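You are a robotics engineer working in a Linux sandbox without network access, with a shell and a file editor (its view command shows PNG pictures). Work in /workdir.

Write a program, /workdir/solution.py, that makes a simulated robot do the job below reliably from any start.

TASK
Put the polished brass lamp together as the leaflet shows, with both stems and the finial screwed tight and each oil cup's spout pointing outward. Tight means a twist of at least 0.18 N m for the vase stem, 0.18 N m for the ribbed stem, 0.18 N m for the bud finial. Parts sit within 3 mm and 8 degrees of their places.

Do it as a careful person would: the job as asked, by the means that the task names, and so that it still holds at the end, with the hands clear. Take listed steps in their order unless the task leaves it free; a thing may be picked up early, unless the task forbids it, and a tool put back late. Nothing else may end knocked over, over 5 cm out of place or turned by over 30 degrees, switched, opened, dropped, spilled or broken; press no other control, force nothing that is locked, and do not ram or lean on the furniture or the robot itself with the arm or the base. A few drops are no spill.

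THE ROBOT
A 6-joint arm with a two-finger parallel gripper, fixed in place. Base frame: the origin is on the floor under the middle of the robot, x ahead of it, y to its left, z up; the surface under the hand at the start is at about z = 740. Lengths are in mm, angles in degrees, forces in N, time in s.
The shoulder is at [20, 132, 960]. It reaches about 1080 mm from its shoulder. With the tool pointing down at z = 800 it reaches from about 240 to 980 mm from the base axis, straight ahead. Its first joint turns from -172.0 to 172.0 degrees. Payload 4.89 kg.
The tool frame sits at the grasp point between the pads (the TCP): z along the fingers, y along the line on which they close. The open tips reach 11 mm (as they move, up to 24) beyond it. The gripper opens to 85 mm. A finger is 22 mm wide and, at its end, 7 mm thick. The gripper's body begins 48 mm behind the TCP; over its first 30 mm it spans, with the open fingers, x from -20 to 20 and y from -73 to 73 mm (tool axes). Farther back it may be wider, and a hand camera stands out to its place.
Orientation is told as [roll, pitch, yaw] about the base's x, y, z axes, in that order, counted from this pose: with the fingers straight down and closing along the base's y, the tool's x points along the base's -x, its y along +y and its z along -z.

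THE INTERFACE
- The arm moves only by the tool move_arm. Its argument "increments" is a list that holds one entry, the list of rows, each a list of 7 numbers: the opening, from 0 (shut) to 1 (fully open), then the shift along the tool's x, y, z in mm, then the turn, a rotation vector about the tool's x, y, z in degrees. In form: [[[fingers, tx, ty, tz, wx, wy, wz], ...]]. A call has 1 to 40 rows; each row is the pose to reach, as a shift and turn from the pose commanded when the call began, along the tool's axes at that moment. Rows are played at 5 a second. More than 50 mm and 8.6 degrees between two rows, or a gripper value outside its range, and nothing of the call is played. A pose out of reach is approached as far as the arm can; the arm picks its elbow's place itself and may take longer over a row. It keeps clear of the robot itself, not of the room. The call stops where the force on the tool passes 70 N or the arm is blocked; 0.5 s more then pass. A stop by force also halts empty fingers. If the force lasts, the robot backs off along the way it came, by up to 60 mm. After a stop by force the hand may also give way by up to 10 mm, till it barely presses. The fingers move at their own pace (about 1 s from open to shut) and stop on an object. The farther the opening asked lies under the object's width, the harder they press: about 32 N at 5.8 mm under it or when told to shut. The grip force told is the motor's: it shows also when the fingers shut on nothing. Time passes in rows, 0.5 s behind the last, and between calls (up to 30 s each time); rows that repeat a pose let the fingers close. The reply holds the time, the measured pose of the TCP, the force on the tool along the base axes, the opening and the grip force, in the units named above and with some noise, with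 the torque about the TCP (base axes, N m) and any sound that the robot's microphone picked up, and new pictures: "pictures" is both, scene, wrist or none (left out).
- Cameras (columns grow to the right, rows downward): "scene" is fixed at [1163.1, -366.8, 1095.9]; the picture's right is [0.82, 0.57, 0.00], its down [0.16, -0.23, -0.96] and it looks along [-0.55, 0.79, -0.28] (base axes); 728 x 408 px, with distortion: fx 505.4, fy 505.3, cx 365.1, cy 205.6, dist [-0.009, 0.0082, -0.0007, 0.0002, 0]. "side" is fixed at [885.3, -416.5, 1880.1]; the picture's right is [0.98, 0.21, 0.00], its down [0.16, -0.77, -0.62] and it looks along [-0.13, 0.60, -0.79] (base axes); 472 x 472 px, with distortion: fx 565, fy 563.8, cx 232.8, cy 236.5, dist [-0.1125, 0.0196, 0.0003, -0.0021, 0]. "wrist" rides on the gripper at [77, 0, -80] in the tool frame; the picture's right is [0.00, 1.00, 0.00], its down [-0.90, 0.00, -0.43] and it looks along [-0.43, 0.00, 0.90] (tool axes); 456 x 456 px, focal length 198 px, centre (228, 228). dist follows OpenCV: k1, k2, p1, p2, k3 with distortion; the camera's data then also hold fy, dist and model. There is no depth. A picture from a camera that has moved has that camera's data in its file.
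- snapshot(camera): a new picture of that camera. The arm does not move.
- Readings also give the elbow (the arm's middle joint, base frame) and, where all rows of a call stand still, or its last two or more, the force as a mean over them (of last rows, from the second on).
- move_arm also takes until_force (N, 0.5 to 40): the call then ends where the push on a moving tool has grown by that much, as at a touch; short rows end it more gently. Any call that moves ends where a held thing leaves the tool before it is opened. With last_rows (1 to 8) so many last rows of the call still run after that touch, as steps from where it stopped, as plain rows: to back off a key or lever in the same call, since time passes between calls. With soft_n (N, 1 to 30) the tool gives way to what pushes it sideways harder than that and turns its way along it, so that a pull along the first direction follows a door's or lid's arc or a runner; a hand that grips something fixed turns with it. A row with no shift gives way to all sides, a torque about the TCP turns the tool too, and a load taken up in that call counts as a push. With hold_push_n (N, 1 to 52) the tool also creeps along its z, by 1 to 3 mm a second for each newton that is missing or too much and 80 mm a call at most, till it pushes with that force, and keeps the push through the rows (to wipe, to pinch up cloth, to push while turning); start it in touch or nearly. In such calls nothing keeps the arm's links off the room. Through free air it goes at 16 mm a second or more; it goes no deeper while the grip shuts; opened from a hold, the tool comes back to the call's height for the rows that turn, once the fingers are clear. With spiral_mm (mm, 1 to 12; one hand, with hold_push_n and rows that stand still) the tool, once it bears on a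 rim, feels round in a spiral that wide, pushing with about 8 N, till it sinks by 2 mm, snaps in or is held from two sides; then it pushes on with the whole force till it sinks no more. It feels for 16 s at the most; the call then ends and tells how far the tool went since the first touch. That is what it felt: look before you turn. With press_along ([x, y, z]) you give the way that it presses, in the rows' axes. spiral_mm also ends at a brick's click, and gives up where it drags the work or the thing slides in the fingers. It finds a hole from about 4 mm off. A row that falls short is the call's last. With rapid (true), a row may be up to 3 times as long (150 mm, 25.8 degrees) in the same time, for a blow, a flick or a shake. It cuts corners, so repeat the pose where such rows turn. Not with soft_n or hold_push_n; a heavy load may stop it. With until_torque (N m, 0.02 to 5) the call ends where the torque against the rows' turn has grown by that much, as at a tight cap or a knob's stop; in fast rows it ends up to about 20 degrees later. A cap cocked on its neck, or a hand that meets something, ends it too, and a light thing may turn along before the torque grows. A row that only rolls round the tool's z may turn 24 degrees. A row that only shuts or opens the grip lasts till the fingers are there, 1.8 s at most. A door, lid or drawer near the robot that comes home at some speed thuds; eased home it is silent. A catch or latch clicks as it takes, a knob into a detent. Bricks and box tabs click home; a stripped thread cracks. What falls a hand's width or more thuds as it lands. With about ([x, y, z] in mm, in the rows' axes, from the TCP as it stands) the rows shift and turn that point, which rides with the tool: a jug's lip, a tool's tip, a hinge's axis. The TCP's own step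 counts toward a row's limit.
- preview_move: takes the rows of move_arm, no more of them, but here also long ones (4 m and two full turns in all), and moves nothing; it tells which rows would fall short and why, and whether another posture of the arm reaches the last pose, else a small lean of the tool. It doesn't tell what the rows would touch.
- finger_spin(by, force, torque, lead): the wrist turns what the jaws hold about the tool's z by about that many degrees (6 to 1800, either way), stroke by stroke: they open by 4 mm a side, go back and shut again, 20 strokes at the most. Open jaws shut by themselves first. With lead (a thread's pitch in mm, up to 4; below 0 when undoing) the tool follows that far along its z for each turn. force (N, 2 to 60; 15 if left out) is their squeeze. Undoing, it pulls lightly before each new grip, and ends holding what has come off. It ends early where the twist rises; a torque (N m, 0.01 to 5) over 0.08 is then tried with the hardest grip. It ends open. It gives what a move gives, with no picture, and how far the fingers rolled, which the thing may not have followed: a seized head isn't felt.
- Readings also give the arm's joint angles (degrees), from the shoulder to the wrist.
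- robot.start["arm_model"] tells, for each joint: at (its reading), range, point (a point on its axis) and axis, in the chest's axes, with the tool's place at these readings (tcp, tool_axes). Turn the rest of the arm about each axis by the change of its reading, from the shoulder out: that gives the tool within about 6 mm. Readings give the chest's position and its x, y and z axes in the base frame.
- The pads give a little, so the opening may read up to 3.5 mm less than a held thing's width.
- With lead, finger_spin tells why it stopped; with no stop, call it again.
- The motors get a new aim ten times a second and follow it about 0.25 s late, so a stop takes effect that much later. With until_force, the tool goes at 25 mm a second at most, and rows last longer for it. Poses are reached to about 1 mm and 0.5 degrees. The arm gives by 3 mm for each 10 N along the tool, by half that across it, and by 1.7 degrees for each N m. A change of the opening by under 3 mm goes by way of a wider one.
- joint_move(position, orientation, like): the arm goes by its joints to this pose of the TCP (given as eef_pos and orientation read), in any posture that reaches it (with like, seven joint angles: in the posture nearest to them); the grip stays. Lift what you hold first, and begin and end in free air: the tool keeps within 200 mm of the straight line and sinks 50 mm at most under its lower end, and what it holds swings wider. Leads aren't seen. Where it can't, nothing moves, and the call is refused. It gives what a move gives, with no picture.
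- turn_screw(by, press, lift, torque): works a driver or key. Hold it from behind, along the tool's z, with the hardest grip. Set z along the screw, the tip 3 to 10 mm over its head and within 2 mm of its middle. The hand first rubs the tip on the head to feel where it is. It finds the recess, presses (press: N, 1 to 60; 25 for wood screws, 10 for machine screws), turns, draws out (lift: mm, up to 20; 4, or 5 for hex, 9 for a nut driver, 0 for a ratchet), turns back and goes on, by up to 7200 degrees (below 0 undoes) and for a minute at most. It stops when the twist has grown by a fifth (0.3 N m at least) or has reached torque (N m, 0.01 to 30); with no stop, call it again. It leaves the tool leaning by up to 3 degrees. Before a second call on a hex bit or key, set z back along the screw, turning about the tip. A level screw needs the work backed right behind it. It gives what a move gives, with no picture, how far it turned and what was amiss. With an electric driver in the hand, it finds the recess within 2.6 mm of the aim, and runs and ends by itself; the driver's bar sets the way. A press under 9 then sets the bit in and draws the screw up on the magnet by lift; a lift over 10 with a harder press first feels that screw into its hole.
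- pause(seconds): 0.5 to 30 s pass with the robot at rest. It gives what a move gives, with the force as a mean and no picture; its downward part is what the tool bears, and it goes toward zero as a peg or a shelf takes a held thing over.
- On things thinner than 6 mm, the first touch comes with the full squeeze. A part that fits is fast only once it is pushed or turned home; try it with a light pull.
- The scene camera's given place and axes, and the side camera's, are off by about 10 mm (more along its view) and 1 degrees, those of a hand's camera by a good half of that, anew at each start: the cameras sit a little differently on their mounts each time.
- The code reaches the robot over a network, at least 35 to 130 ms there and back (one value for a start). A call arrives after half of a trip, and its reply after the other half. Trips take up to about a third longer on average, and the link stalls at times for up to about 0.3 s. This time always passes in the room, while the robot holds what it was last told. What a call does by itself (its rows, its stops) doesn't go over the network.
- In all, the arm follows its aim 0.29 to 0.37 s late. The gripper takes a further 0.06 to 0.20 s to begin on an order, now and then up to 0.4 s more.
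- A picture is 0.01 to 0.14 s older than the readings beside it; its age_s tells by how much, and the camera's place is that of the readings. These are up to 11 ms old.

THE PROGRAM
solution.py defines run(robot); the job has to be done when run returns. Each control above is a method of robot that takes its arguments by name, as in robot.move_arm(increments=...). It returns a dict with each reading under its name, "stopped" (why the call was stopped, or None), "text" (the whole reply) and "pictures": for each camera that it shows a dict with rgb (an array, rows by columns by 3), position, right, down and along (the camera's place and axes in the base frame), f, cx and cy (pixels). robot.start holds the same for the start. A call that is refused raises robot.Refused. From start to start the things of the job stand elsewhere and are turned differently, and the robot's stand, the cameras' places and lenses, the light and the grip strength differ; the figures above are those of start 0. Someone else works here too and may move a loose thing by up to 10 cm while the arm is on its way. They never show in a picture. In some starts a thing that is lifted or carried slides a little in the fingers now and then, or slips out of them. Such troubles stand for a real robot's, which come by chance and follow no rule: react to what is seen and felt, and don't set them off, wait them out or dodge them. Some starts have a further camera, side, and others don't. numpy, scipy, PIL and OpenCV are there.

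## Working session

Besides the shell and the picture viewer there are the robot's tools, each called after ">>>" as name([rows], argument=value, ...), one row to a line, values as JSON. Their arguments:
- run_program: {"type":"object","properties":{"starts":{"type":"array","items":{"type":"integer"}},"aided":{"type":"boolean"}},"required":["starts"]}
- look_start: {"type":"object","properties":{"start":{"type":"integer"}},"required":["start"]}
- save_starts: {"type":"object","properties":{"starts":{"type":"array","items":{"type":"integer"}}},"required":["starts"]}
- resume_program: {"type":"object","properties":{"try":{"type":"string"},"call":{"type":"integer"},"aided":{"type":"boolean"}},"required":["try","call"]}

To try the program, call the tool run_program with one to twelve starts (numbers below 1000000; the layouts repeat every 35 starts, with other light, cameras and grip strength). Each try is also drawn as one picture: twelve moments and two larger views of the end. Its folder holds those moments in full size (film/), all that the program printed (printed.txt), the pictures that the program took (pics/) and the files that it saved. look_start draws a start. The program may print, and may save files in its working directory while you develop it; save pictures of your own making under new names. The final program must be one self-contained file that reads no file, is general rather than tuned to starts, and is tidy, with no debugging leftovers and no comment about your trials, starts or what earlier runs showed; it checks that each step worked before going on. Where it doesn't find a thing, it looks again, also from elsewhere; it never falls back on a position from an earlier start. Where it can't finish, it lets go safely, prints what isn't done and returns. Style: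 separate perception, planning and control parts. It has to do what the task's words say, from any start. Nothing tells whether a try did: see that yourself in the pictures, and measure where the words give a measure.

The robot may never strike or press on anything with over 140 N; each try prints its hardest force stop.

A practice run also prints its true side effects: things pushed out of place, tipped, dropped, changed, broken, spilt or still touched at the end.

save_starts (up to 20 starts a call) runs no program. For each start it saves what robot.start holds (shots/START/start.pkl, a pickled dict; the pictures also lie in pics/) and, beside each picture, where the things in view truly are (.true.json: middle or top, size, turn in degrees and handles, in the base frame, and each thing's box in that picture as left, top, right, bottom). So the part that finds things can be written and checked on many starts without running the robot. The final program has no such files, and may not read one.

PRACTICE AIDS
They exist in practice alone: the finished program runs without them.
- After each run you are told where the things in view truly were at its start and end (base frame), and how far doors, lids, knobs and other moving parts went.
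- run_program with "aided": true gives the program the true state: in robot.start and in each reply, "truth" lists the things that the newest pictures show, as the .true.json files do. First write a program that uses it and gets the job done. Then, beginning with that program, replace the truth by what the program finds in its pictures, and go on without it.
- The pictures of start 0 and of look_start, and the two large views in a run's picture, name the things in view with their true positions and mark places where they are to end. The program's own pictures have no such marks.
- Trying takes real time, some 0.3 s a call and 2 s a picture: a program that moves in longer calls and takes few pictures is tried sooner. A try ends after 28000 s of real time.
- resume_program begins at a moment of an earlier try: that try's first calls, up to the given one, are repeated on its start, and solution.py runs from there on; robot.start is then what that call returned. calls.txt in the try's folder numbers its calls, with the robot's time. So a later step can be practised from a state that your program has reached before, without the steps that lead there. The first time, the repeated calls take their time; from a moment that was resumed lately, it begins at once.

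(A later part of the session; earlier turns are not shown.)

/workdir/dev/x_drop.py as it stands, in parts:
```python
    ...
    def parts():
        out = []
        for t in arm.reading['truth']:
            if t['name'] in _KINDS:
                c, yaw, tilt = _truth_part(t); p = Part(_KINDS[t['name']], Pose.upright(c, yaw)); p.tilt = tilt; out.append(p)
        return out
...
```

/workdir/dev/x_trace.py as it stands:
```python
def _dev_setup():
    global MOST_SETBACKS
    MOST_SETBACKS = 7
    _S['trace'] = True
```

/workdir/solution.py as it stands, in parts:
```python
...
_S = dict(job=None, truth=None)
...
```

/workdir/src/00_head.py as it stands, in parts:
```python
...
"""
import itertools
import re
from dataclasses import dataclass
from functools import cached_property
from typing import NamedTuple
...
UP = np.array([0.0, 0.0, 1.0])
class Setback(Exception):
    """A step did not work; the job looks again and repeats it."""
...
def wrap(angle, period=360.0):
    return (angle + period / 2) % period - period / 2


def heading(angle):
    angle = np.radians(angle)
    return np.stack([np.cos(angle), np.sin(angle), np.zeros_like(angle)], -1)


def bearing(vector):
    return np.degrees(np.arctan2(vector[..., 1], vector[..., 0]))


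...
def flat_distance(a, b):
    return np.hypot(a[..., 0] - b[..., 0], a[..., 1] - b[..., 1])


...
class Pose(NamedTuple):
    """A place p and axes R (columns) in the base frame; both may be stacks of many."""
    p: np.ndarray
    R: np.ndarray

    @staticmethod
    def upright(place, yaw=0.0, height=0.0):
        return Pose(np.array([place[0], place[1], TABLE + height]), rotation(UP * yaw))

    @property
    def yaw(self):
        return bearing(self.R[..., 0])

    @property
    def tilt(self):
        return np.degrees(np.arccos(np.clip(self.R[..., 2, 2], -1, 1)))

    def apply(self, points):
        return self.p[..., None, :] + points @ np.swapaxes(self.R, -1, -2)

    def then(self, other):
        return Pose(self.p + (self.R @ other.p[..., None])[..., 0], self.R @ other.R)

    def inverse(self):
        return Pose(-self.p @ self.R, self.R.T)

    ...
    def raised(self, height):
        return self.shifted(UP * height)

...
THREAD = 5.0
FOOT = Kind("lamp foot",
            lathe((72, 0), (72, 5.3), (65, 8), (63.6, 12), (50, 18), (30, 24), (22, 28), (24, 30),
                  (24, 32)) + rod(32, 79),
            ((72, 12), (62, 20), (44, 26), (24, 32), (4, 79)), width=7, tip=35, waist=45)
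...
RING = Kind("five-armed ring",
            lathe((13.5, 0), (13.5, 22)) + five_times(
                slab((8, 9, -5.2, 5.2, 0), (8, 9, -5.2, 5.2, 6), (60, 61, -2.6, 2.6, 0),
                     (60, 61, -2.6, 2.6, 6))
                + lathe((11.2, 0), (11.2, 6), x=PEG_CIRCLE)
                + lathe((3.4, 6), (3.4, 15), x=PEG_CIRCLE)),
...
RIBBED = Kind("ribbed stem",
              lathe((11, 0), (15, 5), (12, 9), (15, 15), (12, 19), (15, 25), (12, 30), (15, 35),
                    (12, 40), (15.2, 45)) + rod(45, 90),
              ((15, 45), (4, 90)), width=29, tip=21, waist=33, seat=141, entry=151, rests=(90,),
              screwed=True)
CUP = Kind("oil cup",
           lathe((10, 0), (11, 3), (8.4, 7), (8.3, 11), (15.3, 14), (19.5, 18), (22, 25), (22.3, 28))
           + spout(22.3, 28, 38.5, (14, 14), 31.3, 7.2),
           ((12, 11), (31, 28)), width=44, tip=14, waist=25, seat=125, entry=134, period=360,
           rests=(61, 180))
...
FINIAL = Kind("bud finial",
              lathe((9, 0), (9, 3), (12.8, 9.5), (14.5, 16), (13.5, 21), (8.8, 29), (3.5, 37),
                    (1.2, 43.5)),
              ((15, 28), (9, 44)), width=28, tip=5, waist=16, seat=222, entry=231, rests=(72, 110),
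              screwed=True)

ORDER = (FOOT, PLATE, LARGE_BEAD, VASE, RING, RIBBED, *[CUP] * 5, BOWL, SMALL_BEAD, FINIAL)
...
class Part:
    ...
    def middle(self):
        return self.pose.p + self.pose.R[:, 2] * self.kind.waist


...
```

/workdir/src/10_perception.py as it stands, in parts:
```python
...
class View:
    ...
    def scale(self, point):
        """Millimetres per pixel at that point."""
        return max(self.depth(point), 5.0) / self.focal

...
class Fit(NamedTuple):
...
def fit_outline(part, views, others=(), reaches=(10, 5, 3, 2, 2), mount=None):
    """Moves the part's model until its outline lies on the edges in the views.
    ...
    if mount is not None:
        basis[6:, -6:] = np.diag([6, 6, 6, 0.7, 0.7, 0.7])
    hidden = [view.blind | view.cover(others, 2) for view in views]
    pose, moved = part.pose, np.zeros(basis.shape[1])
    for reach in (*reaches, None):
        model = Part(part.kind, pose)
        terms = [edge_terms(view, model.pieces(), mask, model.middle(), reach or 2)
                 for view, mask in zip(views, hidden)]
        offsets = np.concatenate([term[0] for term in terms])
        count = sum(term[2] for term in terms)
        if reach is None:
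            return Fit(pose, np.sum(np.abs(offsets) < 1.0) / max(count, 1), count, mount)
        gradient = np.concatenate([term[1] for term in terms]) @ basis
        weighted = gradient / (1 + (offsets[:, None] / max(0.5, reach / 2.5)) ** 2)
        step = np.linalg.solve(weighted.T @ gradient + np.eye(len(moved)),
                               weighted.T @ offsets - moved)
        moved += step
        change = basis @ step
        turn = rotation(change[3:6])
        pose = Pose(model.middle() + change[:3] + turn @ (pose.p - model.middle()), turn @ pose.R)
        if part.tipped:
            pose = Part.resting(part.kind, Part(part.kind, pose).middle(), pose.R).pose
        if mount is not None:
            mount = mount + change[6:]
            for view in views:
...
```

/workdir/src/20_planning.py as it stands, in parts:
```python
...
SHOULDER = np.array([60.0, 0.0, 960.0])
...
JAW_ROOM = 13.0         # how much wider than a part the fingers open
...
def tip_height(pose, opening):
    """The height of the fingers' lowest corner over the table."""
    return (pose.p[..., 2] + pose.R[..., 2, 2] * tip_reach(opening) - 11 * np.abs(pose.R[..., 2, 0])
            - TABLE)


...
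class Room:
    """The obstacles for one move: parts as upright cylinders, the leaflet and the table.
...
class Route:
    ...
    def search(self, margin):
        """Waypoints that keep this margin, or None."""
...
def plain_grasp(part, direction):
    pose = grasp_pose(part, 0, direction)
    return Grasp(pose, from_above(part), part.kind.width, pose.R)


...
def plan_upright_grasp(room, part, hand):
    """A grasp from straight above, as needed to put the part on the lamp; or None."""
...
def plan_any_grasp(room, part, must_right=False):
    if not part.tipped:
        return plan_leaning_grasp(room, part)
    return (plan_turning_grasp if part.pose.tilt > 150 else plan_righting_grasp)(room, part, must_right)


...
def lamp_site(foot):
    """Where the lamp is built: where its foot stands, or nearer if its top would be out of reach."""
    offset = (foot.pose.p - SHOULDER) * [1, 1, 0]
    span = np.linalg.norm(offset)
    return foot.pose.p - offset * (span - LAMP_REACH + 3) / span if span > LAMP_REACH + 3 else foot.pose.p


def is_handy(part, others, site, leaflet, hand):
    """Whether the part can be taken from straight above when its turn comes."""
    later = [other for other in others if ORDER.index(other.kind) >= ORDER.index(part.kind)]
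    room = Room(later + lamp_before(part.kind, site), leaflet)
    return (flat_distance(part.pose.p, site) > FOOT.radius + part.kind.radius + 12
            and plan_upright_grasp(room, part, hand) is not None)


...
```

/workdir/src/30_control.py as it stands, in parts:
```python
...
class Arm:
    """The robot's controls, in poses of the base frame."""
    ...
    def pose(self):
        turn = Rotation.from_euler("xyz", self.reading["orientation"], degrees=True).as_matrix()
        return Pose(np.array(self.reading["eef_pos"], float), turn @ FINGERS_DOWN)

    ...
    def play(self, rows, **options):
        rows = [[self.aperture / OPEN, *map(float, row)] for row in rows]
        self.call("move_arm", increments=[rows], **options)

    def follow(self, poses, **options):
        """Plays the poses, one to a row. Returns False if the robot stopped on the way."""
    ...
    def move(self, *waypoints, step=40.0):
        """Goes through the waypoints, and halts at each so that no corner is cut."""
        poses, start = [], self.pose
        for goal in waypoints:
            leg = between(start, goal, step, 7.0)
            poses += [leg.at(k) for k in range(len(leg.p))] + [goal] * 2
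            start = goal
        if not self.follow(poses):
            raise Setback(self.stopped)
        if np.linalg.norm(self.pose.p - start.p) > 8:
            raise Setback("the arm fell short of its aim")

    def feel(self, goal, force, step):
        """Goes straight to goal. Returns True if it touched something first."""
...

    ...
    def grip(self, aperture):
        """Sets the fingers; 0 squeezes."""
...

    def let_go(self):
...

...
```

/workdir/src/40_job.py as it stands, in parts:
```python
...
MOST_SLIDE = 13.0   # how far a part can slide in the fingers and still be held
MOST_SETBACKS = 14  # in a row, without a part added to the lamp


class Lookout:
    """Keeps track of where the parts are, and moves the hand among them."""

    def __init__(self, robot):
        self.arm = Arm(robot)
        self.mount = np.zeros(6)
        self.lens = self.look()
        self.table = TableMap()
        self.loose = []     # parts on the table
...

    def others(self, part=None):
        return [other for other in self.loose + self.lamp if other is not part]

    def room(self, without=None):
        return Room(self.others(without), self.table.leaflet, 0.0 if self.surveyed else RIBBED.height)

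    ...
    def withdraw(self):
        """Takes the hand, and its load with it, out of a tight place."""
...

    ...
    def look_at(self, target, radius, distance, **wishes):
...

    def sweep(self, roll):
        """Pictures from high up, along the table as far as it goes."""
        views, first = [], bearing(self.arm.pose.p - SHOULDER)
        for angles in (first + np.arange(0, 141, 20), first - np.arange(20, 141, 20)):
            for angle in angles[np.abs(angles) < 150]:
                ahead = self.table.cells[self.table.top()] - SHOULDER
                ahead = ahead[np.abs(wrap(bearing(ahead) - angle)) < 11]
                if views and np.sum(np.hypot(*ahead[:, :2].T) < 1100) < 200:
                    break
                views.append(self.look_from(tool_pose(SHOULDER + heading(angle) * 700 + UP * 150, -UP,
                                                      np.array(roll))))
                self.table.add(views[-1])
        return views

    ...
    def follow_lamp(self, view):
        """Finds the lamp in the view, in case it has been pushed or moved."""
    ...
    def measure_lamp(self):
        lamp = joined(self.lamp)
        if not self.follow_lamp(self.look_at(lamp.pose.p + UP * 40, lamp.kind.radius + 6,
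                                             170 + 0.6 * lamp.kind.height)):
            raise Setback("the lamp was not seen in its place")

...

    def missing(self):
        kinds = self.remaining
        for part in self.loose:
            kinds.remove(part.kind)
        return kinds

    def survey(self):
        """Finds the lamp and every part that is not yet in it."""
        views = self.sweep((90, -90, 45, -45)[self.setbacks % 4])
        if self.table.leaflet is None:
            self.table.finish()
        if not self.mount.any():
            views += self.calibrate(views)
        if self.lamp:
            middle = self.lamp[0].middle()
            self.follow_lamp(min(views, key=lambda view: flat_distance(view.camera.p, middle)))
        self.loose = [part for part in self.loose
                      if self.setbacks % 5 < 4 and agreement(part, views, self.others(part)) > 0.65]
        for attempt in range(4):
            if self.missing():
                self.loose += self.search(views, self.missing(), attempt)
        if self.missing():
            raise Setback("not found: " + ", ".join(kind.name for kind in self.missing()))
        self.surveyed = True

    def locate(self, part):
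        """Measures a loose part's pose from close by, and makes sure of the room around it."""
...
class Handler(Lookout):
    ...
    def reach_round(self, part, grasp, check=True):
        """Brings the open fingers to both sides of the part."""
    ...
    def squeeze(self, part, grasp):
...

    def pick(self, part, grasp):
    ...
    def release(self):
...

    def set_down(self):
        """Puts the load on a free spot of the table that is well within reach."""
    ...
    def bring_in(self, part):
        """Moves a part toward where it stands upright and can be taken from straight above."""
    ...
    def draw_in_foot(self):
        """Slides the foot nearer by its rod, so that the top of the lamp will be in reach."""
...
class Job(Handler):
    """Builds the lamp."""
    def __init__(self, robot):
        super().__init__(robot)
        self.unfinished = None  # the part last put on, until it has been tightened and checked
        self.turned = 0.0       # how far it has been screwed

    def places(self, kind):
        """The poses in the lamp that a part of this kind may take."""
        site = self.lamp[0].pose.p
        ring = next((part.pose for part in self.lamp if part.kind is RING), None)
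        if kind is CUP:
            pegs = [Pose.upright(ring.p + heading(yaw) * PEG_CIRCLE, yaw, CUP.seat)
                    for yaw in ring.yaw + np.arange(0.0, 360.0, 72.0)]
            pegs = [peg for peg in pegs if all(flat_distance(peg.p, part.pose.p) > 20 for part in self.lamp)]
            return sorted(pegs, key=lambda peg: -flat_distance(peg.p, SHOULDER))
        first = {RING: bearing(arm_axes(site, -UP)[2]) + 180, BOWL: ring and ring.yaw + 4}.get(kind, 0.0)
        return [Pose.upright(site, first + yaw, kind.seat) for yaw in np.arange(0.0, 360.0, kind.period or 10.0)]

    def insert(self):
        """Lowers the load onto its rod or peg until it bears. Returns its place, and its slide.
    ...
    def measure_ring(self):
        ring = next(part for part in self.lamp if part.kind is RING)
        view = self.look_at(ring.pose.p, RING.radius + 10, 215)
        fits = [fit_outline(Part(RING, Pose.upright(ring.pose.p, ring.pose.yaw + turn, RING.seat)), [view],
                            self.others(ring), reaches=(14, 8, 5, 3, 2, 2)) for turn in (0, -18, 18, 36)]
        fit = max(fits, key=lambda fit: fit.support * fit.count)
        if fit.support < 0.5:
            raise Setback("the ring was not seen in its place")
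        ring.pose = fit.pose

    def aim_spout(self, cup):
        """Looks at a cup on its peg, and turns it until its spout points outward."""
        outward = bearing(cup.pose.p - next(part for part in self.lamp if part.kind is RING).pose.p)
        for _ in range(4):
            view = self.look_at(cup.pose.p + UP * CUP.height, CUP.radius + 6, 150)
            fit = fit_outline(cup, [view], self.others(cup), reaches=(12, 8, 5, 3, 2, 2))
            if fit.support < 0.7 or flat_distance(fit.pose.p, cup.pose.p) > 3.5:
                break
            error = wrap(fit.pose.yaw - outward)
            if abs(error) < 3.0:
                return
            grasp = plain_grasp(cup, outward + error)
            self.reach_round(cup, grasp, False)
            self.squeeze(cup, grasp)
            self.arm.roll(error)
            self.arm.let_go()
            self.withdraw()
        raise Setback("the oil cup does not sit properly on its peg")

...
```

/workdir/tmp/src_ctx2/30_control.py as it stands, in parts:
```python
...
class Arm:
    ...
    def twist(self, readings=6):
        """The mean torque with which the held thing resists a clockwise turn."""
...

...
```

```bash
cd /workdir && grep -l "^back" runs/*/printed.txt; f=$(grep -l "^back" runs/*/printed.txt | tail -1); cut -c1-330 $f | head -60; sed -n 36,60p dev/ex5.py >/dev/null; grep -n "finger_spin\|bud finial" runs/015_start2/printed.txt | cut -c1-250 | tail; tail -5 runs/015_start2/calls.txt | cut -c1-300
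```

```text
runs/008_start0/printed.txt
[-37.0, 79.0] [29.4, 52.0, 0.0, 58.2, 110.4, 89.2, 149.7]
spin 245.6 [692.9, 513.8, 843.9] [0.2, 1.2, -110.6] w 54.7 T [0.0, 0.0, 0.03] mean force: [-0.07, 0.04, 0.01] | fingers rolled: 350.0 | strokes: 3
[-37.0, 88.0]
zero 0.006 31.2
57.1 0.014 [-37.0, 86.0]
54.3 0.0 [-37.0, 83.0]
51.1 -0.004 [-37.0, 80.0]
48.2 -0.014 [-37.0, 77.0]
44.9 0.012 [-37.0, 74.0]
42.1 -0.024 [-37.0, 71.0]
38.9 0.02 [-37.0, 68.0]
36.3 -0.012 [-37.0, 66.0]
33.0 -0.006 [-37.0, 63.0]
30.2 0.01 [-37.0, 60.0]
27.2 0.028 [-37.0, 57.0]
24.2 0.012 [-37.0, 54.0]
21.3 0.048 [-37.0, 51.0]
18.3 0.118 [-37.0, 49.0]
15.7 0.142 [-37.0, 47.0]
12.6 0.152 [-38.0, 45.0]
9.6 0.18 [-38.0, 42.0]
6.8 0.224 [-38.0, 40.0]
back 8.5 -0.168 [-38.0, 42.0]
back 11.6 -0.132 [-38.0, 45.0]
back 14.8 -0.09 [-37.0, 48.0]
back 18.0 -0.018 [-37.0, 51.0]
back 20.7 -0.08 [-37.0, 54.0]
back 24.0 0.03 [-37.0, 57.0]
back 27.1 0.01 [-37.0, 60.0]
back 29.9 0.016 [-37.0, 63.0]
spin 0.2 415.2 [693.2, 514.4, 843.3] [-0.2, -0.1, 14.6] w 53.8 T [0.01, -0.01, 0.04] mean force: [-0.15, -0.02, 0.17] | fingers rolled: 9.0 | strokes: 2 | stopped: the twist at the wrist rose to the torque asked for
[-37.0, 47.0]
spin 0.25 428.3 [693.2, 514.4, 843.4] [-0.2, -0.1, 9.0] w 53.8 T [0.0, 0.01, 0.02] mean force: [-0.11, -0.04, 0.08] | fingers rolled: 0.0 | strokes: 2 | stopped: the twist at the wrist rose to the torque asked for
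[-37.0, 44.0]
spin 0.3 441.2 [693.2, 514.4, 843.5] [-0.2, -0.1, 6.7] w 53.8 T [0.01, 0.01, 0.0] mean force: [0.07, 0.11, 0.07] | fingers rolled: 0.0 | strokes: 2 | stopped: the twist at the wrist rose to the torque asked for
[-37.0, 45.0]
spin 0.3 454.4 [693.2, 514.4, 843.7] [-0.2, -0.1, 5.3] w 53.8 T [-0.01, 0.04, -0.01] mean force: [-0.14, 0.17, -0.05] | fingers rolled: 0.0 | strokes: 2 | stopped: the twist at the wrist rose to the torque asked for
[-37.0, 43.0]
spin 0.4 467.1 [693.0, 514.5, 844.0] [-0.2, -0.1, 1.2] w 52.4 T [-0.02, 0.0, 0.01] mean force: [-0.07, 0.06, -0.12] | fingers rolled: 0.0 | strokes: 2 | stopped: the twist at the wrist rose to the torque asked for
[-37.0, 39.0]
spin 0.6 480.4 [693.2, 514.5, 844.1] [-0.1, -0.1, -9.3] w 52.6 T [0.01, 0.0, 0.0] mean force: [0.32, 0.17, -0.09] | fingers rolled: 0.0 | strokes: 2 | stopped: the twist at the wrist rose to the torque asked for
[-37.0, 33.0]
spin 1.0 500.7 [693.8, 512.6, 844.8] [-0.2, -0.3, -27.8] w 53.5 T [0.01, 0.03, -0.01] mean force: [-0.06, -0.12, -0.24] | fingers rolled: 200.0 | strokes: 3
[-43.0, 23.0]
spin 2.0 529.3 [690.9, 511.7, 844.4] [-0.2, -0.6, -32.3] w 54.1 T [0.01, -0.05, 0.01] mean force: [0.09, -0.02, 0.07] | fingers rolled: 160.0 | strokes: 4 | stopped: it turns too hard, or the strokes slip, at about 0.69 N m
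[-54.0, 11.0]
16:     bud finial [774.28 116.08 740.  ] err [-1.72  0.08  0.  ] yaw 0.0 tilt 0
50:      [464.5] finger_spin [717.7, 507.9, 845.7] w 53.0 F [0.4, -0.9, 0.1] fingers rolled: 1040.0 | strokes: 7
51:      [522.8] finger_spin [717.5, 508.7, 844.6] w 52.8 F [0.6, 1.2, -0.4] fingers rolled: 407.0 | strokes: 6 | stopped: the twist at the wrist rose to the torque asked for
62:      [689.2] finger_spin [717.0, 508.0, 928.6] w 42.8 F [-0.2, 0.1, 0.3] fingers rolled: 1050.0 | strokes: 7
63:      [738.3] finger_spin [717.0, 508.7, 927.1] w 42.8 F [-0.7, 0.0, 1.0] fingers rolled: 422.0 | strokes: 5 | stopped: it turns too hard, or the strokes slip, at about 0.46 N m
140:[1536.9] located bud finial [774.76 115.65 740.  ] support 0.76/200 err [-1.24 -0.35  0.  ] yaw 0.0 tilt 0
144:      [1643.1] finger_spin [717.5, 508.5, 993.7] w 43.9 F [0.6, -0.4, -0.6] fingers rolled: 1050.0 | strokes: 7
145:      [1706.4] finger_spin [717.4, 508.4, 990.8] w 43.9 F [0.3, 0.5, -0.7] fingers rolled: 900.0 | strokes: 6
146:      [1744.5] finger_spin [717.9, 508.2, 989.4] w 43.2 F [-0.2, -0.5, -0.3] fingers rolled: 232.0 | strokes: 4 | stopped: it turns too hard, or the strokes slip, at about 0.34 N m
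147:TIGHT bud finial 2182.0 0.095 21.5
608 1756.3 s move_arm
609 1758.2 s move_arm
610 1763.9 s move_arm
611 1765.8 s move_arm
612 1765.8 s snapshot
```

```bash
cd /workdir && grep -n "TIGHT" runs/015_*/printed.txt runs/014*/printed.txt; grep -n -B12 -A3 "TIGHT" runs/015_start2/solution.py | cut -c1-220; grep -n -A22 "def tighten" runs/015_start2/solution.py; sed -n 138,150p runs/015_start2/printed.txt | cut -c1-250
```

```text
runs/015_start2/printed.txt:52:TIGHT vase stem 1447.0 0.021250000000000005 21.9
runs/015_start2/printed.txt:64:TIGHT ribbed stem 1472.0 0.10124999999999999 21.8
runs/015_start2/printed.txt:147:TIGHT bud finial 2182.0 0.095 21.5
runs/015_start4/printed.txt:42:TIGHT vase stem 1443.0 0.22999999999999998 38.9
runs/015_start4/printed.txt:55:TIGHT ribbed stem 1458.0 0.21749999999999997 38.7
1021-
1022-    def roll(self, angle):
1023-        self.play([[0, 0, 0, 0, 0, angle * min(k, 3) / 3] for k in range(1, 5)])
1024-
1025-    def picture(self):
1026-        return self.robot.snapshot(camera="wrist")["pictures"]["wrist"]
1027-
1028-
1029-# ======================================================================================
1030-# The job
1031-# ======================================================================================
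1032-
1033:TIGHT = 0.18
1034-SPIN_TORQUE = 0.5   # read while the wrist turns; the twist that stays is about 0.6 of it
1035-MOST_SLIDE = 13.0   # how far a part can slide in the fingers and still be held
1036-MOST_SETBACKS = 25
--
1282-        return place, proud
1283-
1284-    def tighten(self, kind):
1285-        """Screws down the part between the fingers, and feels that it is tight."""
1286-        arm, rolled = self.arm, 0.0
1287-        for _ in range(4):
1288-            rolled += arm.spin(1800, SPIN_TORQUE)
1289-            if arm.stopped:
1290-                break
1291-        arm.grip(0.0)
1292-        arm.roll(5.0)
1293-        twist = arm.twist(8)
1294:        print("TIGHT", kind.name, rolled, twist, arm.reading["gripper_force"])
1295-        arm.grip(kind.width + JAW_ROOM)
1296-
1297-    def measure_lamp(self):
1284:    def tighten(self, kind):
1285-        """Screws down the part between the fingers, and feels that it is tight."""
1286-        arm, rolled = self.arm, 0.0
1287-        for _ in range(4):
1288-            rolled += arm.spin(1800, SPIN_TORQUE)
1289-            if arm.stopped:
1290-                break
1291-        arm.grip(0.0)
1292-        arm.roll(5.0)
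1293-        twist = arm.twist(8)
1294-        print("TIGHT", kind.name, rolled, twist, arm.reading["gripper_force"])
1295-        arm.grip(kind.width + JAW_ROOM)
1296-
1297-    def measure_lamp(self):
1298-        """Follows the foot, which may have shifted under the work."""
1299-        foot = self.lamp[0]
1300-        view = self.look_at(foot.pose.p + UP * 20, FOOT.radius + 10, 240, slant=35)
1301-        fit = fit_outline(foot, [view], self.others(foot))
1302-        if fit.support < 0.6 or fit.count < 40:
1303-            raise Setback("the lamp was not seen in its place")
1304-        shift = fit.pose.p - foot.pose.p
1305-        for part in self.lamp:
1306-            part.pose = Pose(part.pose.p + shift, part.pose.R)
[1524.3]   inserted [ 0.38 -0.97  0.1 ] err [0.07 0.06 0.1 ] yaw 0.0 tilt 0
[1533.5]   lamp support 0.94/84 [716.42 510.78 740.  ] err [-0.58  2.78  0.  ] yaw 0.0 tilt 0
[1536.9] located bud finial [774.76 115.65 740.  ] support 0.76/200 err [-1.24 -0.35  0.  ] yaw 0.0 tilt 0
[1551.5]   grip w 28.9 tilt 0 gap 33.4 roll -1 hover support 0.82/166 [-0.55  0.23  0.  ]
      [1575.0] move_arm [716.9, 508.0, 997.6] w 28.3 F [0.4, 0.7, 0.5] the tool went since the first touch: [0.7, -2.9, -2.5] | stopped in row 8: it sank and bears again, or is held from two sides
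[1575.0]   inserted [ 0.6  -2.65  6.6 ] err [ 0.02  0.13 -0.4 ] yaw 0.0 tilt 0
      [1643.1] finger_spin [717.5, 508.5, 993.7] w 43.9 F [0.6, -0.4, -0.6] fingers rolled: 1050.0 | strokes: 7
      [1706.4] finger_spin [717.4, 508.4, 990.8] w 43.9 F [0.3, 0.5, -0.7] fingers rolled: 900.0 | strokes: 6
      [1744.5] finger_spin [717.9, 508.2, 989.4] w 43.2 F [-0.2, -0.5, -0.3] fingers rolled: 232.0 | strokes: 4 | stopped: it turns too hard, or the strokes slip, at about 0.34 N m
TIGHT bud finial 2182.0 0.095 21.5
[1765.8]   lamp support 0.89/92 [716.67 509.83 740.  ] err [-0.33  1.83  0.  ] yaw 0.0 tilt 0
cpu 101 sim 1765.8 setbacks 6
```

```bash
cd /workdir && cp -r src tmp/src_ctx3 && python - <<'EOF'
def sub(p,a,b,n=1):
    s=open(p).read(); assert s.count(a)>=1,(p,a); open(p,'w').write(s.replace(a,b) if n==0 else s.replace(a,b,n))
H,P,L,C,J=['src/'+f for f in('00_head.py','10_perception.py','20_planning.py','30_control.py','40_job.py')]
sub(H,"rests=(72, 110),\n              screwed=True)","rests=(72, 97, 119),\n              screwed=True)")
sub(H,"from functools import cached_property","from functools import cached_property, partial")
sub(H,"import itertools\n","")
sub(P,"""        offsets = np.concatenate([term[0] for term in terms])
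        count = sum(term[2] for term in terms)
        if reach is None:
            return Fit(pose, np.sum(np.abs(offsets) < 1.0) / max(count, 1), count, mount)
""","""        if reach is None:
            count = sum(term[2] for term in terms)
            close = sum(np.sum(np.abs(term[0]) < max(1.0, 1.2 / view.scale(model.middle())))
                        for term, view in zip(terms, views))
            return Fit(pose, close / max(count, 1), count, mount)
        offsets = np.concatenate([term[0] for term in terms])
""")
sub(C,"""        if not self.follow(poses):
            raise Setback(self.stopped)
        if np.linalg.norm(self.pose.p - start.p) > 8:
            raise Setback("the arm fell short of its aim")
""","""        arrived = self.follow(poses)
        if arrived and 8 < np.linalg.norm(self.pose.p - start.p) < 40:
            arrived = self.follow([start] * 3)
        if not arrived or np.linalg.norm(self.pose.p - start.p) > 8:
            raise Setback(self.stopped or "the arm fell short of its aim")
""")
sub(C,"""    def picture(self):""","""    def twist(self):
        \"\"\"The torque about the vertical that the wrist bears, as a mean of several readings.\"\"\"
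        torques = []
        for _ in range(4):
            torques.append(self.reading["wrist_torque"][2])
            self.play(np.zeros((1, 6)))
        return np.mean(torques)

    def picture(self):""")
s=open(J).read()
a=s.index("    @property\n    def remaining"); b=s.index("    def others")
s=s[:a]+'''    @property
    def remaining(self):
        return without(ORDER, self.lamp)

    @property
    def missing(self):
        return without(self.remaining, self.loose)

'''+s[b:]
a=s.index("    def missing(self):\n        kinds"); b=s.index("    def survey")
s=s[:a]+s[b:]
s=s.replace("self.missing()","self.missing")
s=s.replace('''class Lookout:''','''def without(kinds, parts):
    """The kinds that are left when one is struck out for each of the parts."""
    kinds = list(kinds)
    for part in parts:
        kinds.remove(part.kind)
    return kinds


class Lookout:''')
s=s.replace("    def room(self, without=None):\n        return Room(self.others(without),","    def room(self, part=None):\n        return Room(self.others(part),")
s=s.replace('''    def sweep(self, roll):
        """Pictures from high up, along the table as far as it goes."""
''','''    def sweep(self):
        """Pictures from high up, along the table as far as it goes; each setback changes the places."""
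        span, roll = (700, 640, 760)[self.setbacks % 3], (90, -90, 45, -45)[self.setbacks % 4]
''').replace("heading(angle) * 700 + UP * 150","heading(angle) * span + UP * 150").replace("self.sweep((90, -90, 45, -45)[self.setbacks % 4])","self.sweep()")
s=s.replace('''        for attempt in range(4):
            if self.missing:
                self.loose += self.search(views, self.missing, attempt)
        if self.missing:
            raise Setback("not found: " + ", ".join(kind.name for kind in self.missing))
        self.surveyed = True
''','''        for attempt in range(4):
            if self.missing and self.lamp and attempt == 2:
                views += [self.look_at(self.lamp[0].pose.p, 130, 330, slant=35, side=side) for side in (0, 120, 240)]
            if self.missing:
                self.loose += self.search(views, self.missing, attempt)
        self.surveyed = True
''')
s=s.replace('''        if not self.follow_lamp(self.look_at(lamp.pose.p + UP * 40, lamp.kind.radius + 6,
                                             170 + 0.6 * lamp.kind.height)):
''','''        wishes = dict(slant=15, side=100 * self.setbacks) if self.setbacks else {}
        if not self.follow_lamp(self.look_at(lamp.pose.p + UP * 40, lamp.kind.radius + 6,
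                                             170 + 0.6 * lamp.kind.height, **wishes)):
''')
s=s.replace('''        self.unfinished = None  # the part last put on, until it has been tightened and checked
        self.turned = 0.0       # how far it has been screwed
''','''        self.pending = []   # the steps that are still owed to the part last put on
        self.turned = 0.0   # how far that part has been screwed
''')
a=s.index("    def aim_spout")
s=s[:a]+'''    def spout_error(self, cup):
        """How far the spout of a cup on its peg is turned from outward; None if it isn't seen there."""
        outward = bearing(cup.pose.p - self.ring.pose.p)
        for wishes in ({}, *(dict(slant=25, side=outward + side) for side in (0, 90, -90))):
            view = self.look_at(cup.pose.p + UP * CUP.height, CUP.radius + 6, 150, **wishes)
            fit = max((fit_outline(Part(CUP, Pose.upright(cup.pose.p, outward + turn, CUP.seat)), [view],
                                   self.others(cup), reaches=(12, 8, 5, 3, 2, 2)) for turn in (0, -30, 30)),
                      key=lambda fit: fit.support * fit.count)
            if fit.support > 0.7 and fit.count > 30 and flat_distance(fit.pose.p, cup.pose.p) < 3.5:
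                return wrap(fit.pose.yaw - outward)
        return None

    def aim_spout(self, cup):
        """Looks at a cup on its peg, and turns it until its spout points outward."""
        for _ in range(4):
            error = self.spout_error(cup)
            if error is None:
                self.lamp.remove(cup)
                self.pending.pop(0)
                raise Setback("an oil cup is not on its peg")
            if abs(error) < SPOUT_ERROR:
                return
            grasp = plain_grasp(cup, bearing(cup.pose.p - self.ring.pose.p) + error)
            self.reach_round(cup, grasp, False)
            self.squeeze(cup, grasp)
            self.arm.roll(error)
            self.arm.let_go()
            self.withdraw()
        raise Setback("the spout of an oil cup could not be turned outward")

    def note_seated(self, part):
        """Counts the part to the lamp, and lists the work and the checks that it still needs."""
        self.lamp.append(part)
        self.turned = 0.0
        steps = [partial(self.tighten, part)] if part.kind.screwed else []
        steps.append(partial(self.aim_spout, part) if part.kind is CUP else self.measure_lamp)
        if part.kind in (RING, RIBBED):
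            steps.append(self.measure_ring)
        if part.kind is FINIAL:
            steps += [partial(self.aim_spout, cup) for cup in self.lamp if cup.kind is CUP]
        self.pending[:0] = steps

    def add_to_lamp(self, part):
        self.locate(part)
        grasp = plan_upright_grasp(self.room(part), part, self.arm.pose)
        if grasp is None:
            return
        self.pick(part, grasp)
        place, slide = self.insert()
        self.note_seated(Part(part.kind, place))
        if not part.kind.screwed:
            self.release()
            self.withdraw()
        elif slide > 1.5:
            self.release()
            self.arm.feel(self.arm.pose.raised(-slide), 3.0, 1.0)
        self.load = None

    def feel_for(self, kind):
        """Tries by touch whether a part that slipped has fallen onto its rod or peg."""
        for place in self.places(kind)[:5 if kind is CUP else 1]:
            part = Part(kind, place.raised(THREAD * kind.screwed))
            grasp = plan_upright_grasp(self.room(), part, self.arm.pose)
            if grasp is None:
                continue
            self.reach_round(part, grasp, False)
            self.arm.grip(0.0)
            found = abs(self.arm.width - kind.width) < 3.5
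            self.arm.grip(kind.width + JAW_ROOM)
            self.withdraw()
            if found:
                return self.note_seated(Part(kind, place))
        raise Setback(f"the {kind.name} was not found")

    def next_step(self):
        if not self.surveyed:
            return self.survey()
        if self.lamp and self.missing and self.missing == self.remaining[:1]:
            return self.feel_for(self.missing[0])
        if self.missing:
            raise Setback("not found: " + ", ".join(kind.name for kind in self.missing))
        if self.pending:
            self.pending[0]()
            self.pending.pop(0)
            self.setbacks *= bool(self.pending)
            return None
        if not self.lamp:
            foot = next(part for part in self.loose if part.kind is FOOT)
            self.locate(foot)
            self.loose.remove(foot)
            return self.lamp.append(foot)
        site = lamp_site(self.lamp[0])
        awkward = [part for part in self.loose
                   if not is_handy(part, [other for other in self.loose if other is not part], site,
                                   self.table.leaflet, self.arm.pose)]
        if awkward:
            return self.bring_in(max(awkward, key=lambda part: getattr(
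                plan_any_grasp(self.room(part), part), "gap", -1)))
        if len(self.lamp) == 1 and flat_distance(site, self.lamp[0].pose.p) > 1:
            return self.draw_in_foot()
        return self.add_to_lamp(min((part for part in self.loose if part.kind is self.remaining[0]),
                                    key=lambda part: abs(wrap(part.pose.yaw - bearing(SHOULDER - part.pose.p)))))

    def recover(self):
        """Frees the hand after a setback; the table is then looked over again."""
        arm = self.arm
        if arm.aperture == 0.0:
            arm.grip(0.0)
            if arm.width < SHUT:
                self.load = None
            elif self.load is None:
                arm.let_go()
            else:
                arm.holding = arm.width
                self.withdraw()
                self.set_down()
        self.withdraw()
        self.surveyed = False
        self.withdraw()

    def assemble(self):
        step = self.next_step
        for _ in range(MOST_STEPS):
            if not (self.remaining or self.pending) or self.setbacks >= MOST_SETBACKS:
                break
            try:
                step()
                step = self.next_step
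            except Setback as setback:
                print(f"Looking again: {setback}")
                self.setbacks += 1
                step = self.recover

    def leave(self):
        """Lets go of what is still held, where it cannot fall, and takes the hand clear."""
        arm = self.arm
        arm.holding = 0.0
        if self.load and arm.width >= SHUT:
            arm.feel(arm.pose.raised(2 - tip_height(arm.pose, arm.width)), 4.0, 4.0)
        self.release()
        self.withdraw()


def run(robot):
    job = Job(robot)
    try:
        job.assemble()
    except (ValueError, IndexError) as error:
        print(f"Stopping: {error}")
    try:
        job.leave()
    except Setback as setback:
        print(f"The hand could not be taken clear: {setback}")
    if job.remaining:
        print("Not put on: " + ", ".join(kind.name for kind in job.remaining))
    if job.pending:
        print(f"Not tightened or not checked: {job.lamp[-1].kind.name}")
    if not (job.remaining or job.pending):
        print("The lamp is together.")
'''
s=s.replace('''    def places(self, kind):
        """The poses in the lamp that a part of this kind may take."""
        site = self.lamp[0].pose.p
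        ring = next((part.pose for part in self.lamp if part.kind is RING), None)
''','''    @property
    def ring(self):
        return next((part for part in self.lamp if part.kind is RING), None)

    def places(self, kind):
        """The poses in the lamp that a part of this kind may take."""
        site, ring = self.lamp[0].pose.p, self.ring and self.ring.pose
''').replace('''        ring = next(part for part in self.lamp if part.kind is RING)
        view = self.look_at(ring.pose.p, RING.radius + 10, 215)''','''        ring = self.ring
        view = self.look_at(ring.pose.p, RING.radius + 10, 215 + 15 * self.setbacks)''')
s=s.replace('''MOST_SETBACKS = 14  # in a row, without a part added to the lamp
''','''SHUT = 1.5          # fingers that close farther than this hold nothing
SPOUT_ERROR = 3.5
MOST_SETBACKS = 14  # in a row, without a part added to the lamp
MOST_STEPS = 250
''')
open(J,'w').write(s)
EOF
cat > dev/x_twist.py <<'EOF'
def _yaw(job, kind):
    T = {t['name']: t['yaw'] for t in job.arm.reading['truth']}
    return T.get(kind.name), T.get('lamp foot'), T.get('five-armed ring'), T.get('lipped bowl')
_spin = Arm.spin
def _probing_spin(arm, angle, torque):
    r = _spin(arm, angle, torque); job = _S['job']; kind = job.lamp[-1].kind
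    if r[1]:
        arm.robot.snapshot(camera='wrist'); arm.robot.snapshot(camera='scene')
        arm.grip(0.0); print('TW after spin', _yaw(job, kind), round(arm.twist(), 3), arm.reading['gripper_force'], arm.width)
        line = []
        for k in range(12):
            arm.roll(-3.0); first = arm.reading['wrist_torque'][2]; line.append((round(arm.twist(), 2), first, _yaw(job, kind)[0]))
        print('TW back', line); line = []
        for k in range(18):
            arm.roll(3.0); first = arm.reading['wrist_torque'][2]; line.append((round(arm.twist(), 2), first, _yaw(job, kind)[0]))
            if line[-1][0] > .3: break
        print('TW forth', line, _yaw(job, kind))
        arm.let_go()
        for k in range(2):
            r2 = _spin(arm, 200, torque); print('TW again', r2, _yaw(job, kind))
    return r
Arm.spin = _probing_spin
EOF
./build.sh dev dev/x_trace.py dev/x_twist.py; python -m pyflakes solution.py 2>/dev/null | head
```

```text
(no output)
```

>>> run_program(starts=[2], aided=true)

```text
start 2: the program ran to its end; ended at 1923 s after 899 calls; force stops 0; side effects: none; picture: runs/020_start2/film.png
truly, at the start (base frame, mm): lamp foot middle [752.0, 535.0, 779.0], turned -107.0 degrees; drip plate middle [424.0, 460.0, 751.0], turned 95.0 degrees; large bead middle [318.0, 709.0, 747.0], turned -94.0 degrees; five-armed ring middle [548.0, 629.0, 751.0], turned 46.0 degrees; oil cup middle [886.0, 211.0, 754.0], turned -100.0 degrees; oil cup middle [1014.0, 276.0, 754.0], turned 160.0 degrees; oil cup middle [791.0, 257.0, 754.0], turned -91.0 degrees; oil cup middle [663.0, 338.0, 754.0], turned 13.0 degrees; oil cup middle [966.0, 352.0, 754.0], turned 66.0 degrees; lipped bowl middle [844.0, 392.0, 752.0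], turned -54.0 degrees; small bead middle [675.0, 419.0, 746.0], turned -136.0 degrees; vase stem middle [534.0, 804.0, 781.0], turned 148.0 degrees; ribbed stem middle [412.0, 829.0, 785.0], turned -7.0 degrees; bud finial middle [776.0, 116.0, 761.0], turned -168.0 degrees
truly, at the end (base frame, mm): lamp foot middle [716.0, 506.0, 779.0], turned -111.0 degrees; drip plate middle [715.0, 507.0, 783.0], turned 80.0 degrees; large bead middle [716.0, 507.0, 801.0], turned -129.0 degrees; five-armed ring middle [716.0, 500.0, 870.0], turned 7.0 degrees; oil cup middle [667.0, 558.0, 879.0], turned -137.0 degrees; oil cup middle [749.0, 568.0, 879.0], turned 151.0 degrees; oil cup middle [652.0, 477.0, 879.0], turned -65.0 degrees; oil cup middle [723.0, 436.0, 879.0], turned 6.0 degrees; oil cup middle [784.0, 494.0, 879.0], turned 79.0 degrees; lipped bowl middle [716.0, 507.0, 938.0], turned -61.0 degrees; small bead middle [717.0, 507.0, 956.0], turned -126.0 degrees; vase stem middle [716.0, 506.0, 850.0], turned 99.0 degrees; ribbed stem middle [716.0, 506.0, 926.0], turned -68.0 degrees; bud finial middle [716.0, 506.0, 983.0], turned -166.0 degrees; leaflet middle [904.0, 686.0, 873.0], turned -44.0 degrees
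ped in row 8: it sank and bears again, or is held from two sides
[1531.4]   inserted [-0.71 -0.49  7.4 ] err [-0.71  0.01  0.4 ]
      [1600.1] finger_spin [715.8, 506.0, 989.8] w 43.7 F [0.0, -0.2, -0.6] fingers rolled: 1050.0 | strokes: 7
      [1663.3] finger_spin [716.5, 506.4, 986.6] w 43.7 F [-0.3, -0.2, 0.1] fingers rolled: 900.0 | strokes: 6
      [1700.6] finger_spin [716.0, 506.2, 984.7] w 43.3 F [-0.3, -0.7, 0.2] fingers rolled: 233.0 | strokes: 4 | stopped: it turns too hard, or the strokes slip, at about 0.34 N m
TW after spin (-160.0, -111.0, 8.0, -59.0) -0.002 21.0 28.9
TW back [(np.float64(-0.03), -0.06, -160.0), (np.float64(-0.03), -0.08, -159.0), (np.float64(-0.05), -0.07, -159.0), (np.float64(-0.04), -0.06, -159.0), (np.float64(-0.06), -0.13, -158.0), (np.float64(-0.08), -0.12, -158.0), (np.float64(-0.06), -0.13, -156.0), (np.float64(-0.06), -0.08, -153.0), (np.float64(-0.05), -0.08, -149.0), (np.float64(-0.05), -0.08, -147.0), (np.float64(-0.04), -0.04, -143.0), (np.float64(-0.03), -0.05, -141.0)]
TW forth [(np.float64(0.08), 0.09, -143.0), (np.float64(0.1), 0.16, -145.0), (np.float64(0.06), 0.08, -148.0), (np.float64(0.1), 0.16, -150.0), (np.float64(0.09), 0.15, -152.0), (np.float64(0.14), 0.19, -154.0), (np.float64(0.1), 0.15, -155.0), (np.float64(0.15), 0.18, -156.0), (np.float64(0.13), 0.2, -157.0), (np.float64(0.1), 0.16, -158.0), (np.float64(0.11), 0.19, -158.0), (np.float64(0.12), 0.14, -159.0), (np.float64(0.12), 0.13, -159.0), (np.float64(0.08), 0.09, -160.0), (np.float64(0.1), 0.14, -160.0), (np.float64(0.09), 0.09, -160.0), (np.float64(0.04), 0.07, -160.0), (np.float64(0.01), 0.01, -160.0)] (-160.0, -111.0, 8.0, -59.0)
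      [1881.5] finger_spin [715.8, 506.6, 984.0] w 42.1 F [-0.2, 0.0, -0.4] fingers rolled: 200.0 | strokes: 2
TW again (200.0, 0.0) (-164.0, -111.0, 7.0, -60.0)
      [1900.6] finger_spin [715.9, 506.2, 983.5] w 43.5 F [-0.1, -0.9, 0.2] fingers rolled: 200.0 | strokes: 2
TW again (200.0, 0.0) (-166.0, -111.0, 7.0, -61.0)
[1907.6]   lamp True support 0.82/677 fit [-0.27  0.25  0.  ] -0.7 err [-0.1  0.2  0. ]
[1909.6]   cup support 1.00/86 err [-1.48  0.45  0.  ] yaw 0.0 off -0.9
[1912.5]   cup support 1.00/88 err [-1.08  0.1   0.  ] yaw -0.3 off -1.2
[1914.4]   cup support 1.00/75 err [-0.52  0.79  0.  ] yaw 2.5 off 0.6
[1919.8]   cup support 1.00/84 err [-1.08  0.09  0.  ] yaw 1.7 off 0.8
[1921.9]   cup support 1.00/70 err [-0.97 -0.4   0.  ] yaw 0.8 off -0.1
The lamp is together.
cpu 65 sim 1923.3 setbacks 0
```

```bash
cd /workdir; sed 's/np.float64//g; s/((/(/g; s/), /, /g' runs/020_start2/printed.txt | grep -v "until\|the push on\|changed by as much" | cut -c1-520 | sed -n 17,140p | grep -v "^\[.*located\|   grip w"
```

```text
[111.2]   set down [899.26 100.16 740.  ] err [-1.2   0.39  0.  ] yaw -0.5
[151.7]   set down [900.25 -25.36 740.  ] err [-1.04  0.24  0.  ] yaw -0.8
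[196.8]   set down [250.12 825.91 740.  ] err [-0.88 -0.09  0.  ]
[235.2]   set down [549.61 375.58 740.  ] err [-0.39 -0.42  0.  ]
[300.6]   inserted [-0.37 -0.16  0.  ] err [-0.67 -0.33  0.  ]
[309.4]   lamp True support 1.00/348 fit [-1.01  0.5   0.  ] 0.0 err [-0.3   0.83  0.  ]
[337.4]   inserted [-0.26 -0.36  0.  ] err [-0.56 -0.53  0.  ]
[345.7]   lamp True support 1.00/349 fit [-0.96  0.55  0.  ] 0.0 err [-1.3   0.83  0.  ]
[386.6]   inserted [ 0.19 -1.18  4.8 ] err [-1.12 -0.35 -0.2 ]
      [454.5] finger_spin [717.7, 508.4, 844.1] w 54.4 F [0.0, -0.4, 0.3] fingers rolled: 1060.0 | strokes: 7
      [506.0] finger_spin [717.7, 508.2, 843.5] w 54.9 F [-0.4, 0.4, -0.1] fingers rolled: 464.0 | strokes: 5 | stopped: the twist at the wrist rose to the torque asked for
TW after spin (109.0, -107.0, 46.0, -54.0) -0.005 21.5 35.9
TW back [(-0.22, -0.35, 109.0, (-0.21, -0.3, 110.0, (-0.21, -0.32, 110.0, (-0.19, -0.27, 111.0, (-0.21, -0.3, 111.0, (-0.12, -0.17, 111.0, (-0.15, -0.23, 112.0, (-0.09, -0.14, 112.0, (-0.06, -0.07, 112.0, (-0.16, -0.28, 112.0, (-0.1, -0.2, 113.0, (-0.22, -0.31, 113.0)]
TW forth [(0.2, 0.29, 113.0, (0.22, 0.34, 112.0, (0.2, 0.29, 112.0, (0.2, 0.3, 112.0, (0.2, 0.27, 112.0, (0.15, 0.26, 111.0, (0.11, 0.18, 111.0, (0.06, 0.11, 111.0, (0.11, 0.2, 111.0, (0.15, 0.17, 111.0, (0.29, 0.39, 110.0, (0.26, 0.35, 110.0, (0.22, 0.29, 110.0, (0.19, 0.25, 109.0, (0.22, 0.31, 109.0, (0.25, 0.31, 109.0, (0.23, 0.32, 108.0, (0.2, 0.22, 108.0)] (108.0, -107.0, 46.0, -54.0)
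      [698.0] finger_spin [717.2, 508.7, 843.9] w 54.3 F [0.8, -1.1, -0.5] fingers rolled: 118.0 | strokes: 3 | stopped: the twist at the wrist rose to the torque asked for
TW again (118.0, 0.5) (106.0, -108.0, 46.0, -54.0)
      [714.7] finger_spin [717.2, 508.6, 843.5] w 52.8 F [0.2, 0.7, -0.3] fingers rolled: 49.0 | strokes: 2 | stopped: the twist at the wrist rose to the torque asked for
TW again (49.0, 0.5) (104.0, -108.0, 46.0, -54.0)
[724.0]   lamp True support 1.00/290 fit [-2.1   0.45  0.  ] 0.0 err [0.2 0.6 0. ]
      [749.7] held w 26.1 z 124.4 err [-0.43  0.26  5.4 ] yaw -3.4 tilt 3
      [752.0] held w 26.1 z 120.1 err [-0.07  0.17  5.1 ] yaw -3.4 tilt 3
[752.0]   inserted [-0.8  -0.32  1.1 ] err [-0.07  0.17  5.1 ] yaw -3.4 tilt 3
[761.2]   lamp True support 0.80/580 fit [-2.25  0.17  0.  ] 4.0 err [0.2 0.6 0. ]
[762.8]   ring support 0.05/180 [ -0.6   20.57 119.  ] err [-1.68  0.99  0.  ] yaw 0.3
      [804.1] move_arm [715.9, 507.9, 931.1] w 27.9 F [-0.6, -0.4, -0.7] the tool went since the first touch: [-0.9, -1.3, -4.9] | stopped in row 8: it sank and bears again, or is held from two sides
[804.1]   inserted [-0.94 -0.85  5.1 ] err [-0.74 -0.25  0.1 ]
      [869.4] finger_spin [716.9, 507.9, 926.9] w 43.7 F [-0.5, -0.1, -0.4] fingers rolled: 1050.0 | strokes: 7
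      [930.6] finger_spin [716.1, 507.3, 927.2] w 42.5 F [-0.4, 1.0, -0.2] fingers rolled: 593.0 | strokes: 6 | stopped: the twist at the wrist rose to the torque asked for
TW after spin (-61.0, -109.0, 12.0, -54.0) -0.003 21.4 28.3
TW back [(-0.13, -0.22, -60.0, (-0.14, -0.22, -60.0, (-0.1, -0.18, -59.0, (-0.09, -0.17, -59.0, (-0.09, -0.15, -59.0, (-0.05, -0.09, -58.0, (-0.18, -0.22, -58.0, (-0.23, -0.39, -57.0, (-0.22, -0.37, -54.0, (-0.17, -0.27, -51.0, (-0.14, -0.23, -48.0, (-0.12, -0.19, -45.0)]
TW forth [(0.16, 0.24, -46.0, (0.17, 0.26, -47.0, (0.2, 0.29, -50.0, (0.23, 0.36, -52.0, (0.25, 0.38, -55.0, (0.25, 0.39, -56.0, (0.22, 0.35, -56.0, (0.2, 0.26, -57.0, (0.2, 0.3, -57.0, (0.17, 0.23, -58.0, (0.16, 0.21, -58.0, (0.16, 0.21, -59.0, (0.16, 0.18, -59.0, (0.13, 0.16, -59.0, (0.12, 0.11, -59.0, (0.21, 0.27, -60.0, (0.25, 0.37, -60.0, (0.27, 0.43, -61.0)] (-61.0, -110.0, 11.0, -54.0)
      [1120.6] finger_spin [716.4, 507.4, 928.4] w 42.7 F [-0.4, 0.0, 0.4] fingers rolled: 109.0 | strokes: 4 | stopped: the twist at the wrist rose to the torque asked for
TW again (109.0, 0.5) (-63.0, -110.0, 10.0, -54.0)
      [1140.7] finger_spin [717.4, 506.6, 928.4] w 43.0 F [-0.2, -0.8, -0.4] fingers rolled: 200.0 | strokes: 3
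TW again (200.0, 0.0) (-67.0, -111.0, 8.0, -54.0)
[1149.9]   lamp True support 0.63/429 fit [0. 0. 0.] 0.0 err [-0.   0.5  0. ]
[1151.4]   ring support 0.02/306 [-43.8   49.98 119.  ] err [-0.88  1.01  0.  ] yaw -0.1
[1175.2]   inserted [ 0.26 -0.35 -0.3 ] err [-0.91 -0.91 -0.3 ] yaw -0.3
[1184.6]   cup support 1.00/93 err [-0.89  0.57  0.  ] yaw 0.4 off 0.5
[1216.2]   inserted [ 0.35 -0.5  -0.2 ] err [-0.3   0.53 -0.2 ] yaw -0.4
[1225.7]   cup support 1.00/94 err [-1.08  0.49  0.  ] yaw -0.5 off -0.4
[1257.0]   inserted [ 0.18 -0.27 -0.2 ] err [ 0.05  0.13 -0.2 ] yaw 0.6
[1265.5]   cup support 0.95/93 err [-0.48  0.31  0.  ] yaw 0.2 off -0.7
[1307.6]   inserted [ 0.7  -0.64 -0.3 ] err [ 0.14 -0.2  -0.3 ] yaw -0.1
[1316.3]   cup support 1.00/84 err [-0.99  0.15  0.  ] yaw 0.6 off 0.7
[1355.3]   inserted [-0.21 -0.13 -0.1 ] err [-1.56 -0.23 -0.1 ] yaw -0.2
[1368.4]   cup support 1.00/73 err [-1.55 -0.19  0.  ] yaw -0.2 off -0.1
[1398.9]   inserted [-0.57 -0.1  -0.3 ] err [-0.58 -0.61 -0.3 ] yaw -1.1
[1409.3]   lamp True support 0.79/698 fit [-0.62  0.05  0.  ] 0.1 err [-0.   0.5  0. ]
Looking again: the small bead is not under the hand
[1443.1]   lamp False support 0.50/466 fit [-0.94  0.3   0.  ] 0.3 err [-0.   0.5  0. ]
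[1448.2] survey done, 75 pictures, leaflet [841.07 621.21 740.  ] 46
     small bead [638.29 338.93 740.  ] err [0.29 0.93 0.  ]
[1475.1]   inserted [ 0.15 -0.2  -0.  ] err [-0.85 -0.7  -0.  ]
[1487.3]   lamp True support 0.64/664 fit [0.02 0.4  0.  ] 0.0 err [-0.   0.5  0. ]
      [1529.3] move_arm [715.0, 505.9, 998.6] w 28.7 F [1.0, 2.1, 0.1] the tool went since the first touch: [-0.1, -0.1, -0.1] | stopped in row 8: it sank and bears again, or is held from two sides
[1531.4]   inserted [-0.71 -0.49  7.4 ] err [-0.71  0.01  0.4 ]
      [1600.1] finger_spin [715.8, 506.0, 989.8] w 43.7 F [0.0, -0.2, -0.6] fingers rolled: 1050.0 | strokes: 7
      [1663.3] finger_spin [716.5, 506.4, 986.6] w 43.7 F [-0.3, -0.2, 0.1] fingers rolled: 900.0 | strokes: 6
      [1700.6] finger_spin [716.0, 506.2, 984.7] w 43.3 F [-0.3, -0.7, 0.2] fingers rolled: 233.0 | strokes: 4 | stopped: it turns too hard, or the strokes slip, at about 0.34 N m
TW after spin (-160.0, -111.0, 8.0, -59.0) -0.002 21.0 28.9
TW back [(-0.03, -0.06, -160.0, (-0.03, -0.08, -159.0, (-0.05, -0.07, -159.0, (-0.04, -0.06, -159.0, (-0.06, -0.13, -158.0, (-0.08, -0.12, -158.0, (-0.06, -0.13, -156.0, (-0.06, -0.08, -153.0, (-0.05, -0.08, -149.0, (-0.05, -0.08, -147.0, (-0.04, -0.04, -143.0, (-0.03, -0.05, -141.0)]
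TW forth [(0.08, 0.09, -143.0, (0.1, 0.16, -145.0, (0.06, 0.08, -148.0, (0.1, 0.16, -150.0, (0.09, 0.15, -152.0, (0.14, 0.19, -154.0, (0.1, 0.15, -155.0, (0.15, 0.18, -156.0, (0.13, 0.2, -157.0, (0.1, 0.16, -158.0, (0.11, 0.19, -158.0, (0.12, 0.14, -159.0, (0.12, 0.13, -159.0, (0.08, 0.09, -160.0, (0.1, 0.14, -160.0, (0.09, 0.09, -160.0, (0.04, 0.07, -160.0, (0.01, 0.01, -160.0)] (-160.0, -111.0, 8.0, -59.0)
      [1881.5] finger_spin [715.8, 506.6, 984.0] w 42.1 F [-0.2, 0.0, -0.4] fingers rolled: 200.0 | strokes: 2
TW again (200.0, 0.0) (-164.0, -111.0, 7.0, -60.0)
      [1900.6] finger_spin [715.9, 506.2, 983.5] w 43.5 F [-0.1, -0.9, 0.2] fingers rolled: 200.0 | strokes: 2
TW again (200.0, 0.0) (-166.0, -111.0, 7.0, -61.0)
[1907.6]   lamp True support 0.82/677 fit [-0.27  0.25  0.  ] -0.7 err [-0.1  0.2  0. ]
[1909.6]   cup support 1.00/86 err [-1.48  0.45  0.  ] yaw 0.0 off -0.9
[1912.5]   cup support 1.00/88 err [-1.08  0.1   0.  ] yaw -0.3 off -1.2
[1914.4]   cup support 1.00/75 err [-0.52  0.79  0.  ] yaw 2.5 off 0.6
[1919.8]   cup support 1.00/84 err [-1.08  0.09  0.  ] yaw 1.7 off 0.8
[1921.9]   cup support 1.00/70 err [-0.97 -0.4   0.  ] yaw 0.8 off -0.1
The lamp is together.
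cpu 65 sim 1923.3 setbacks 0
```

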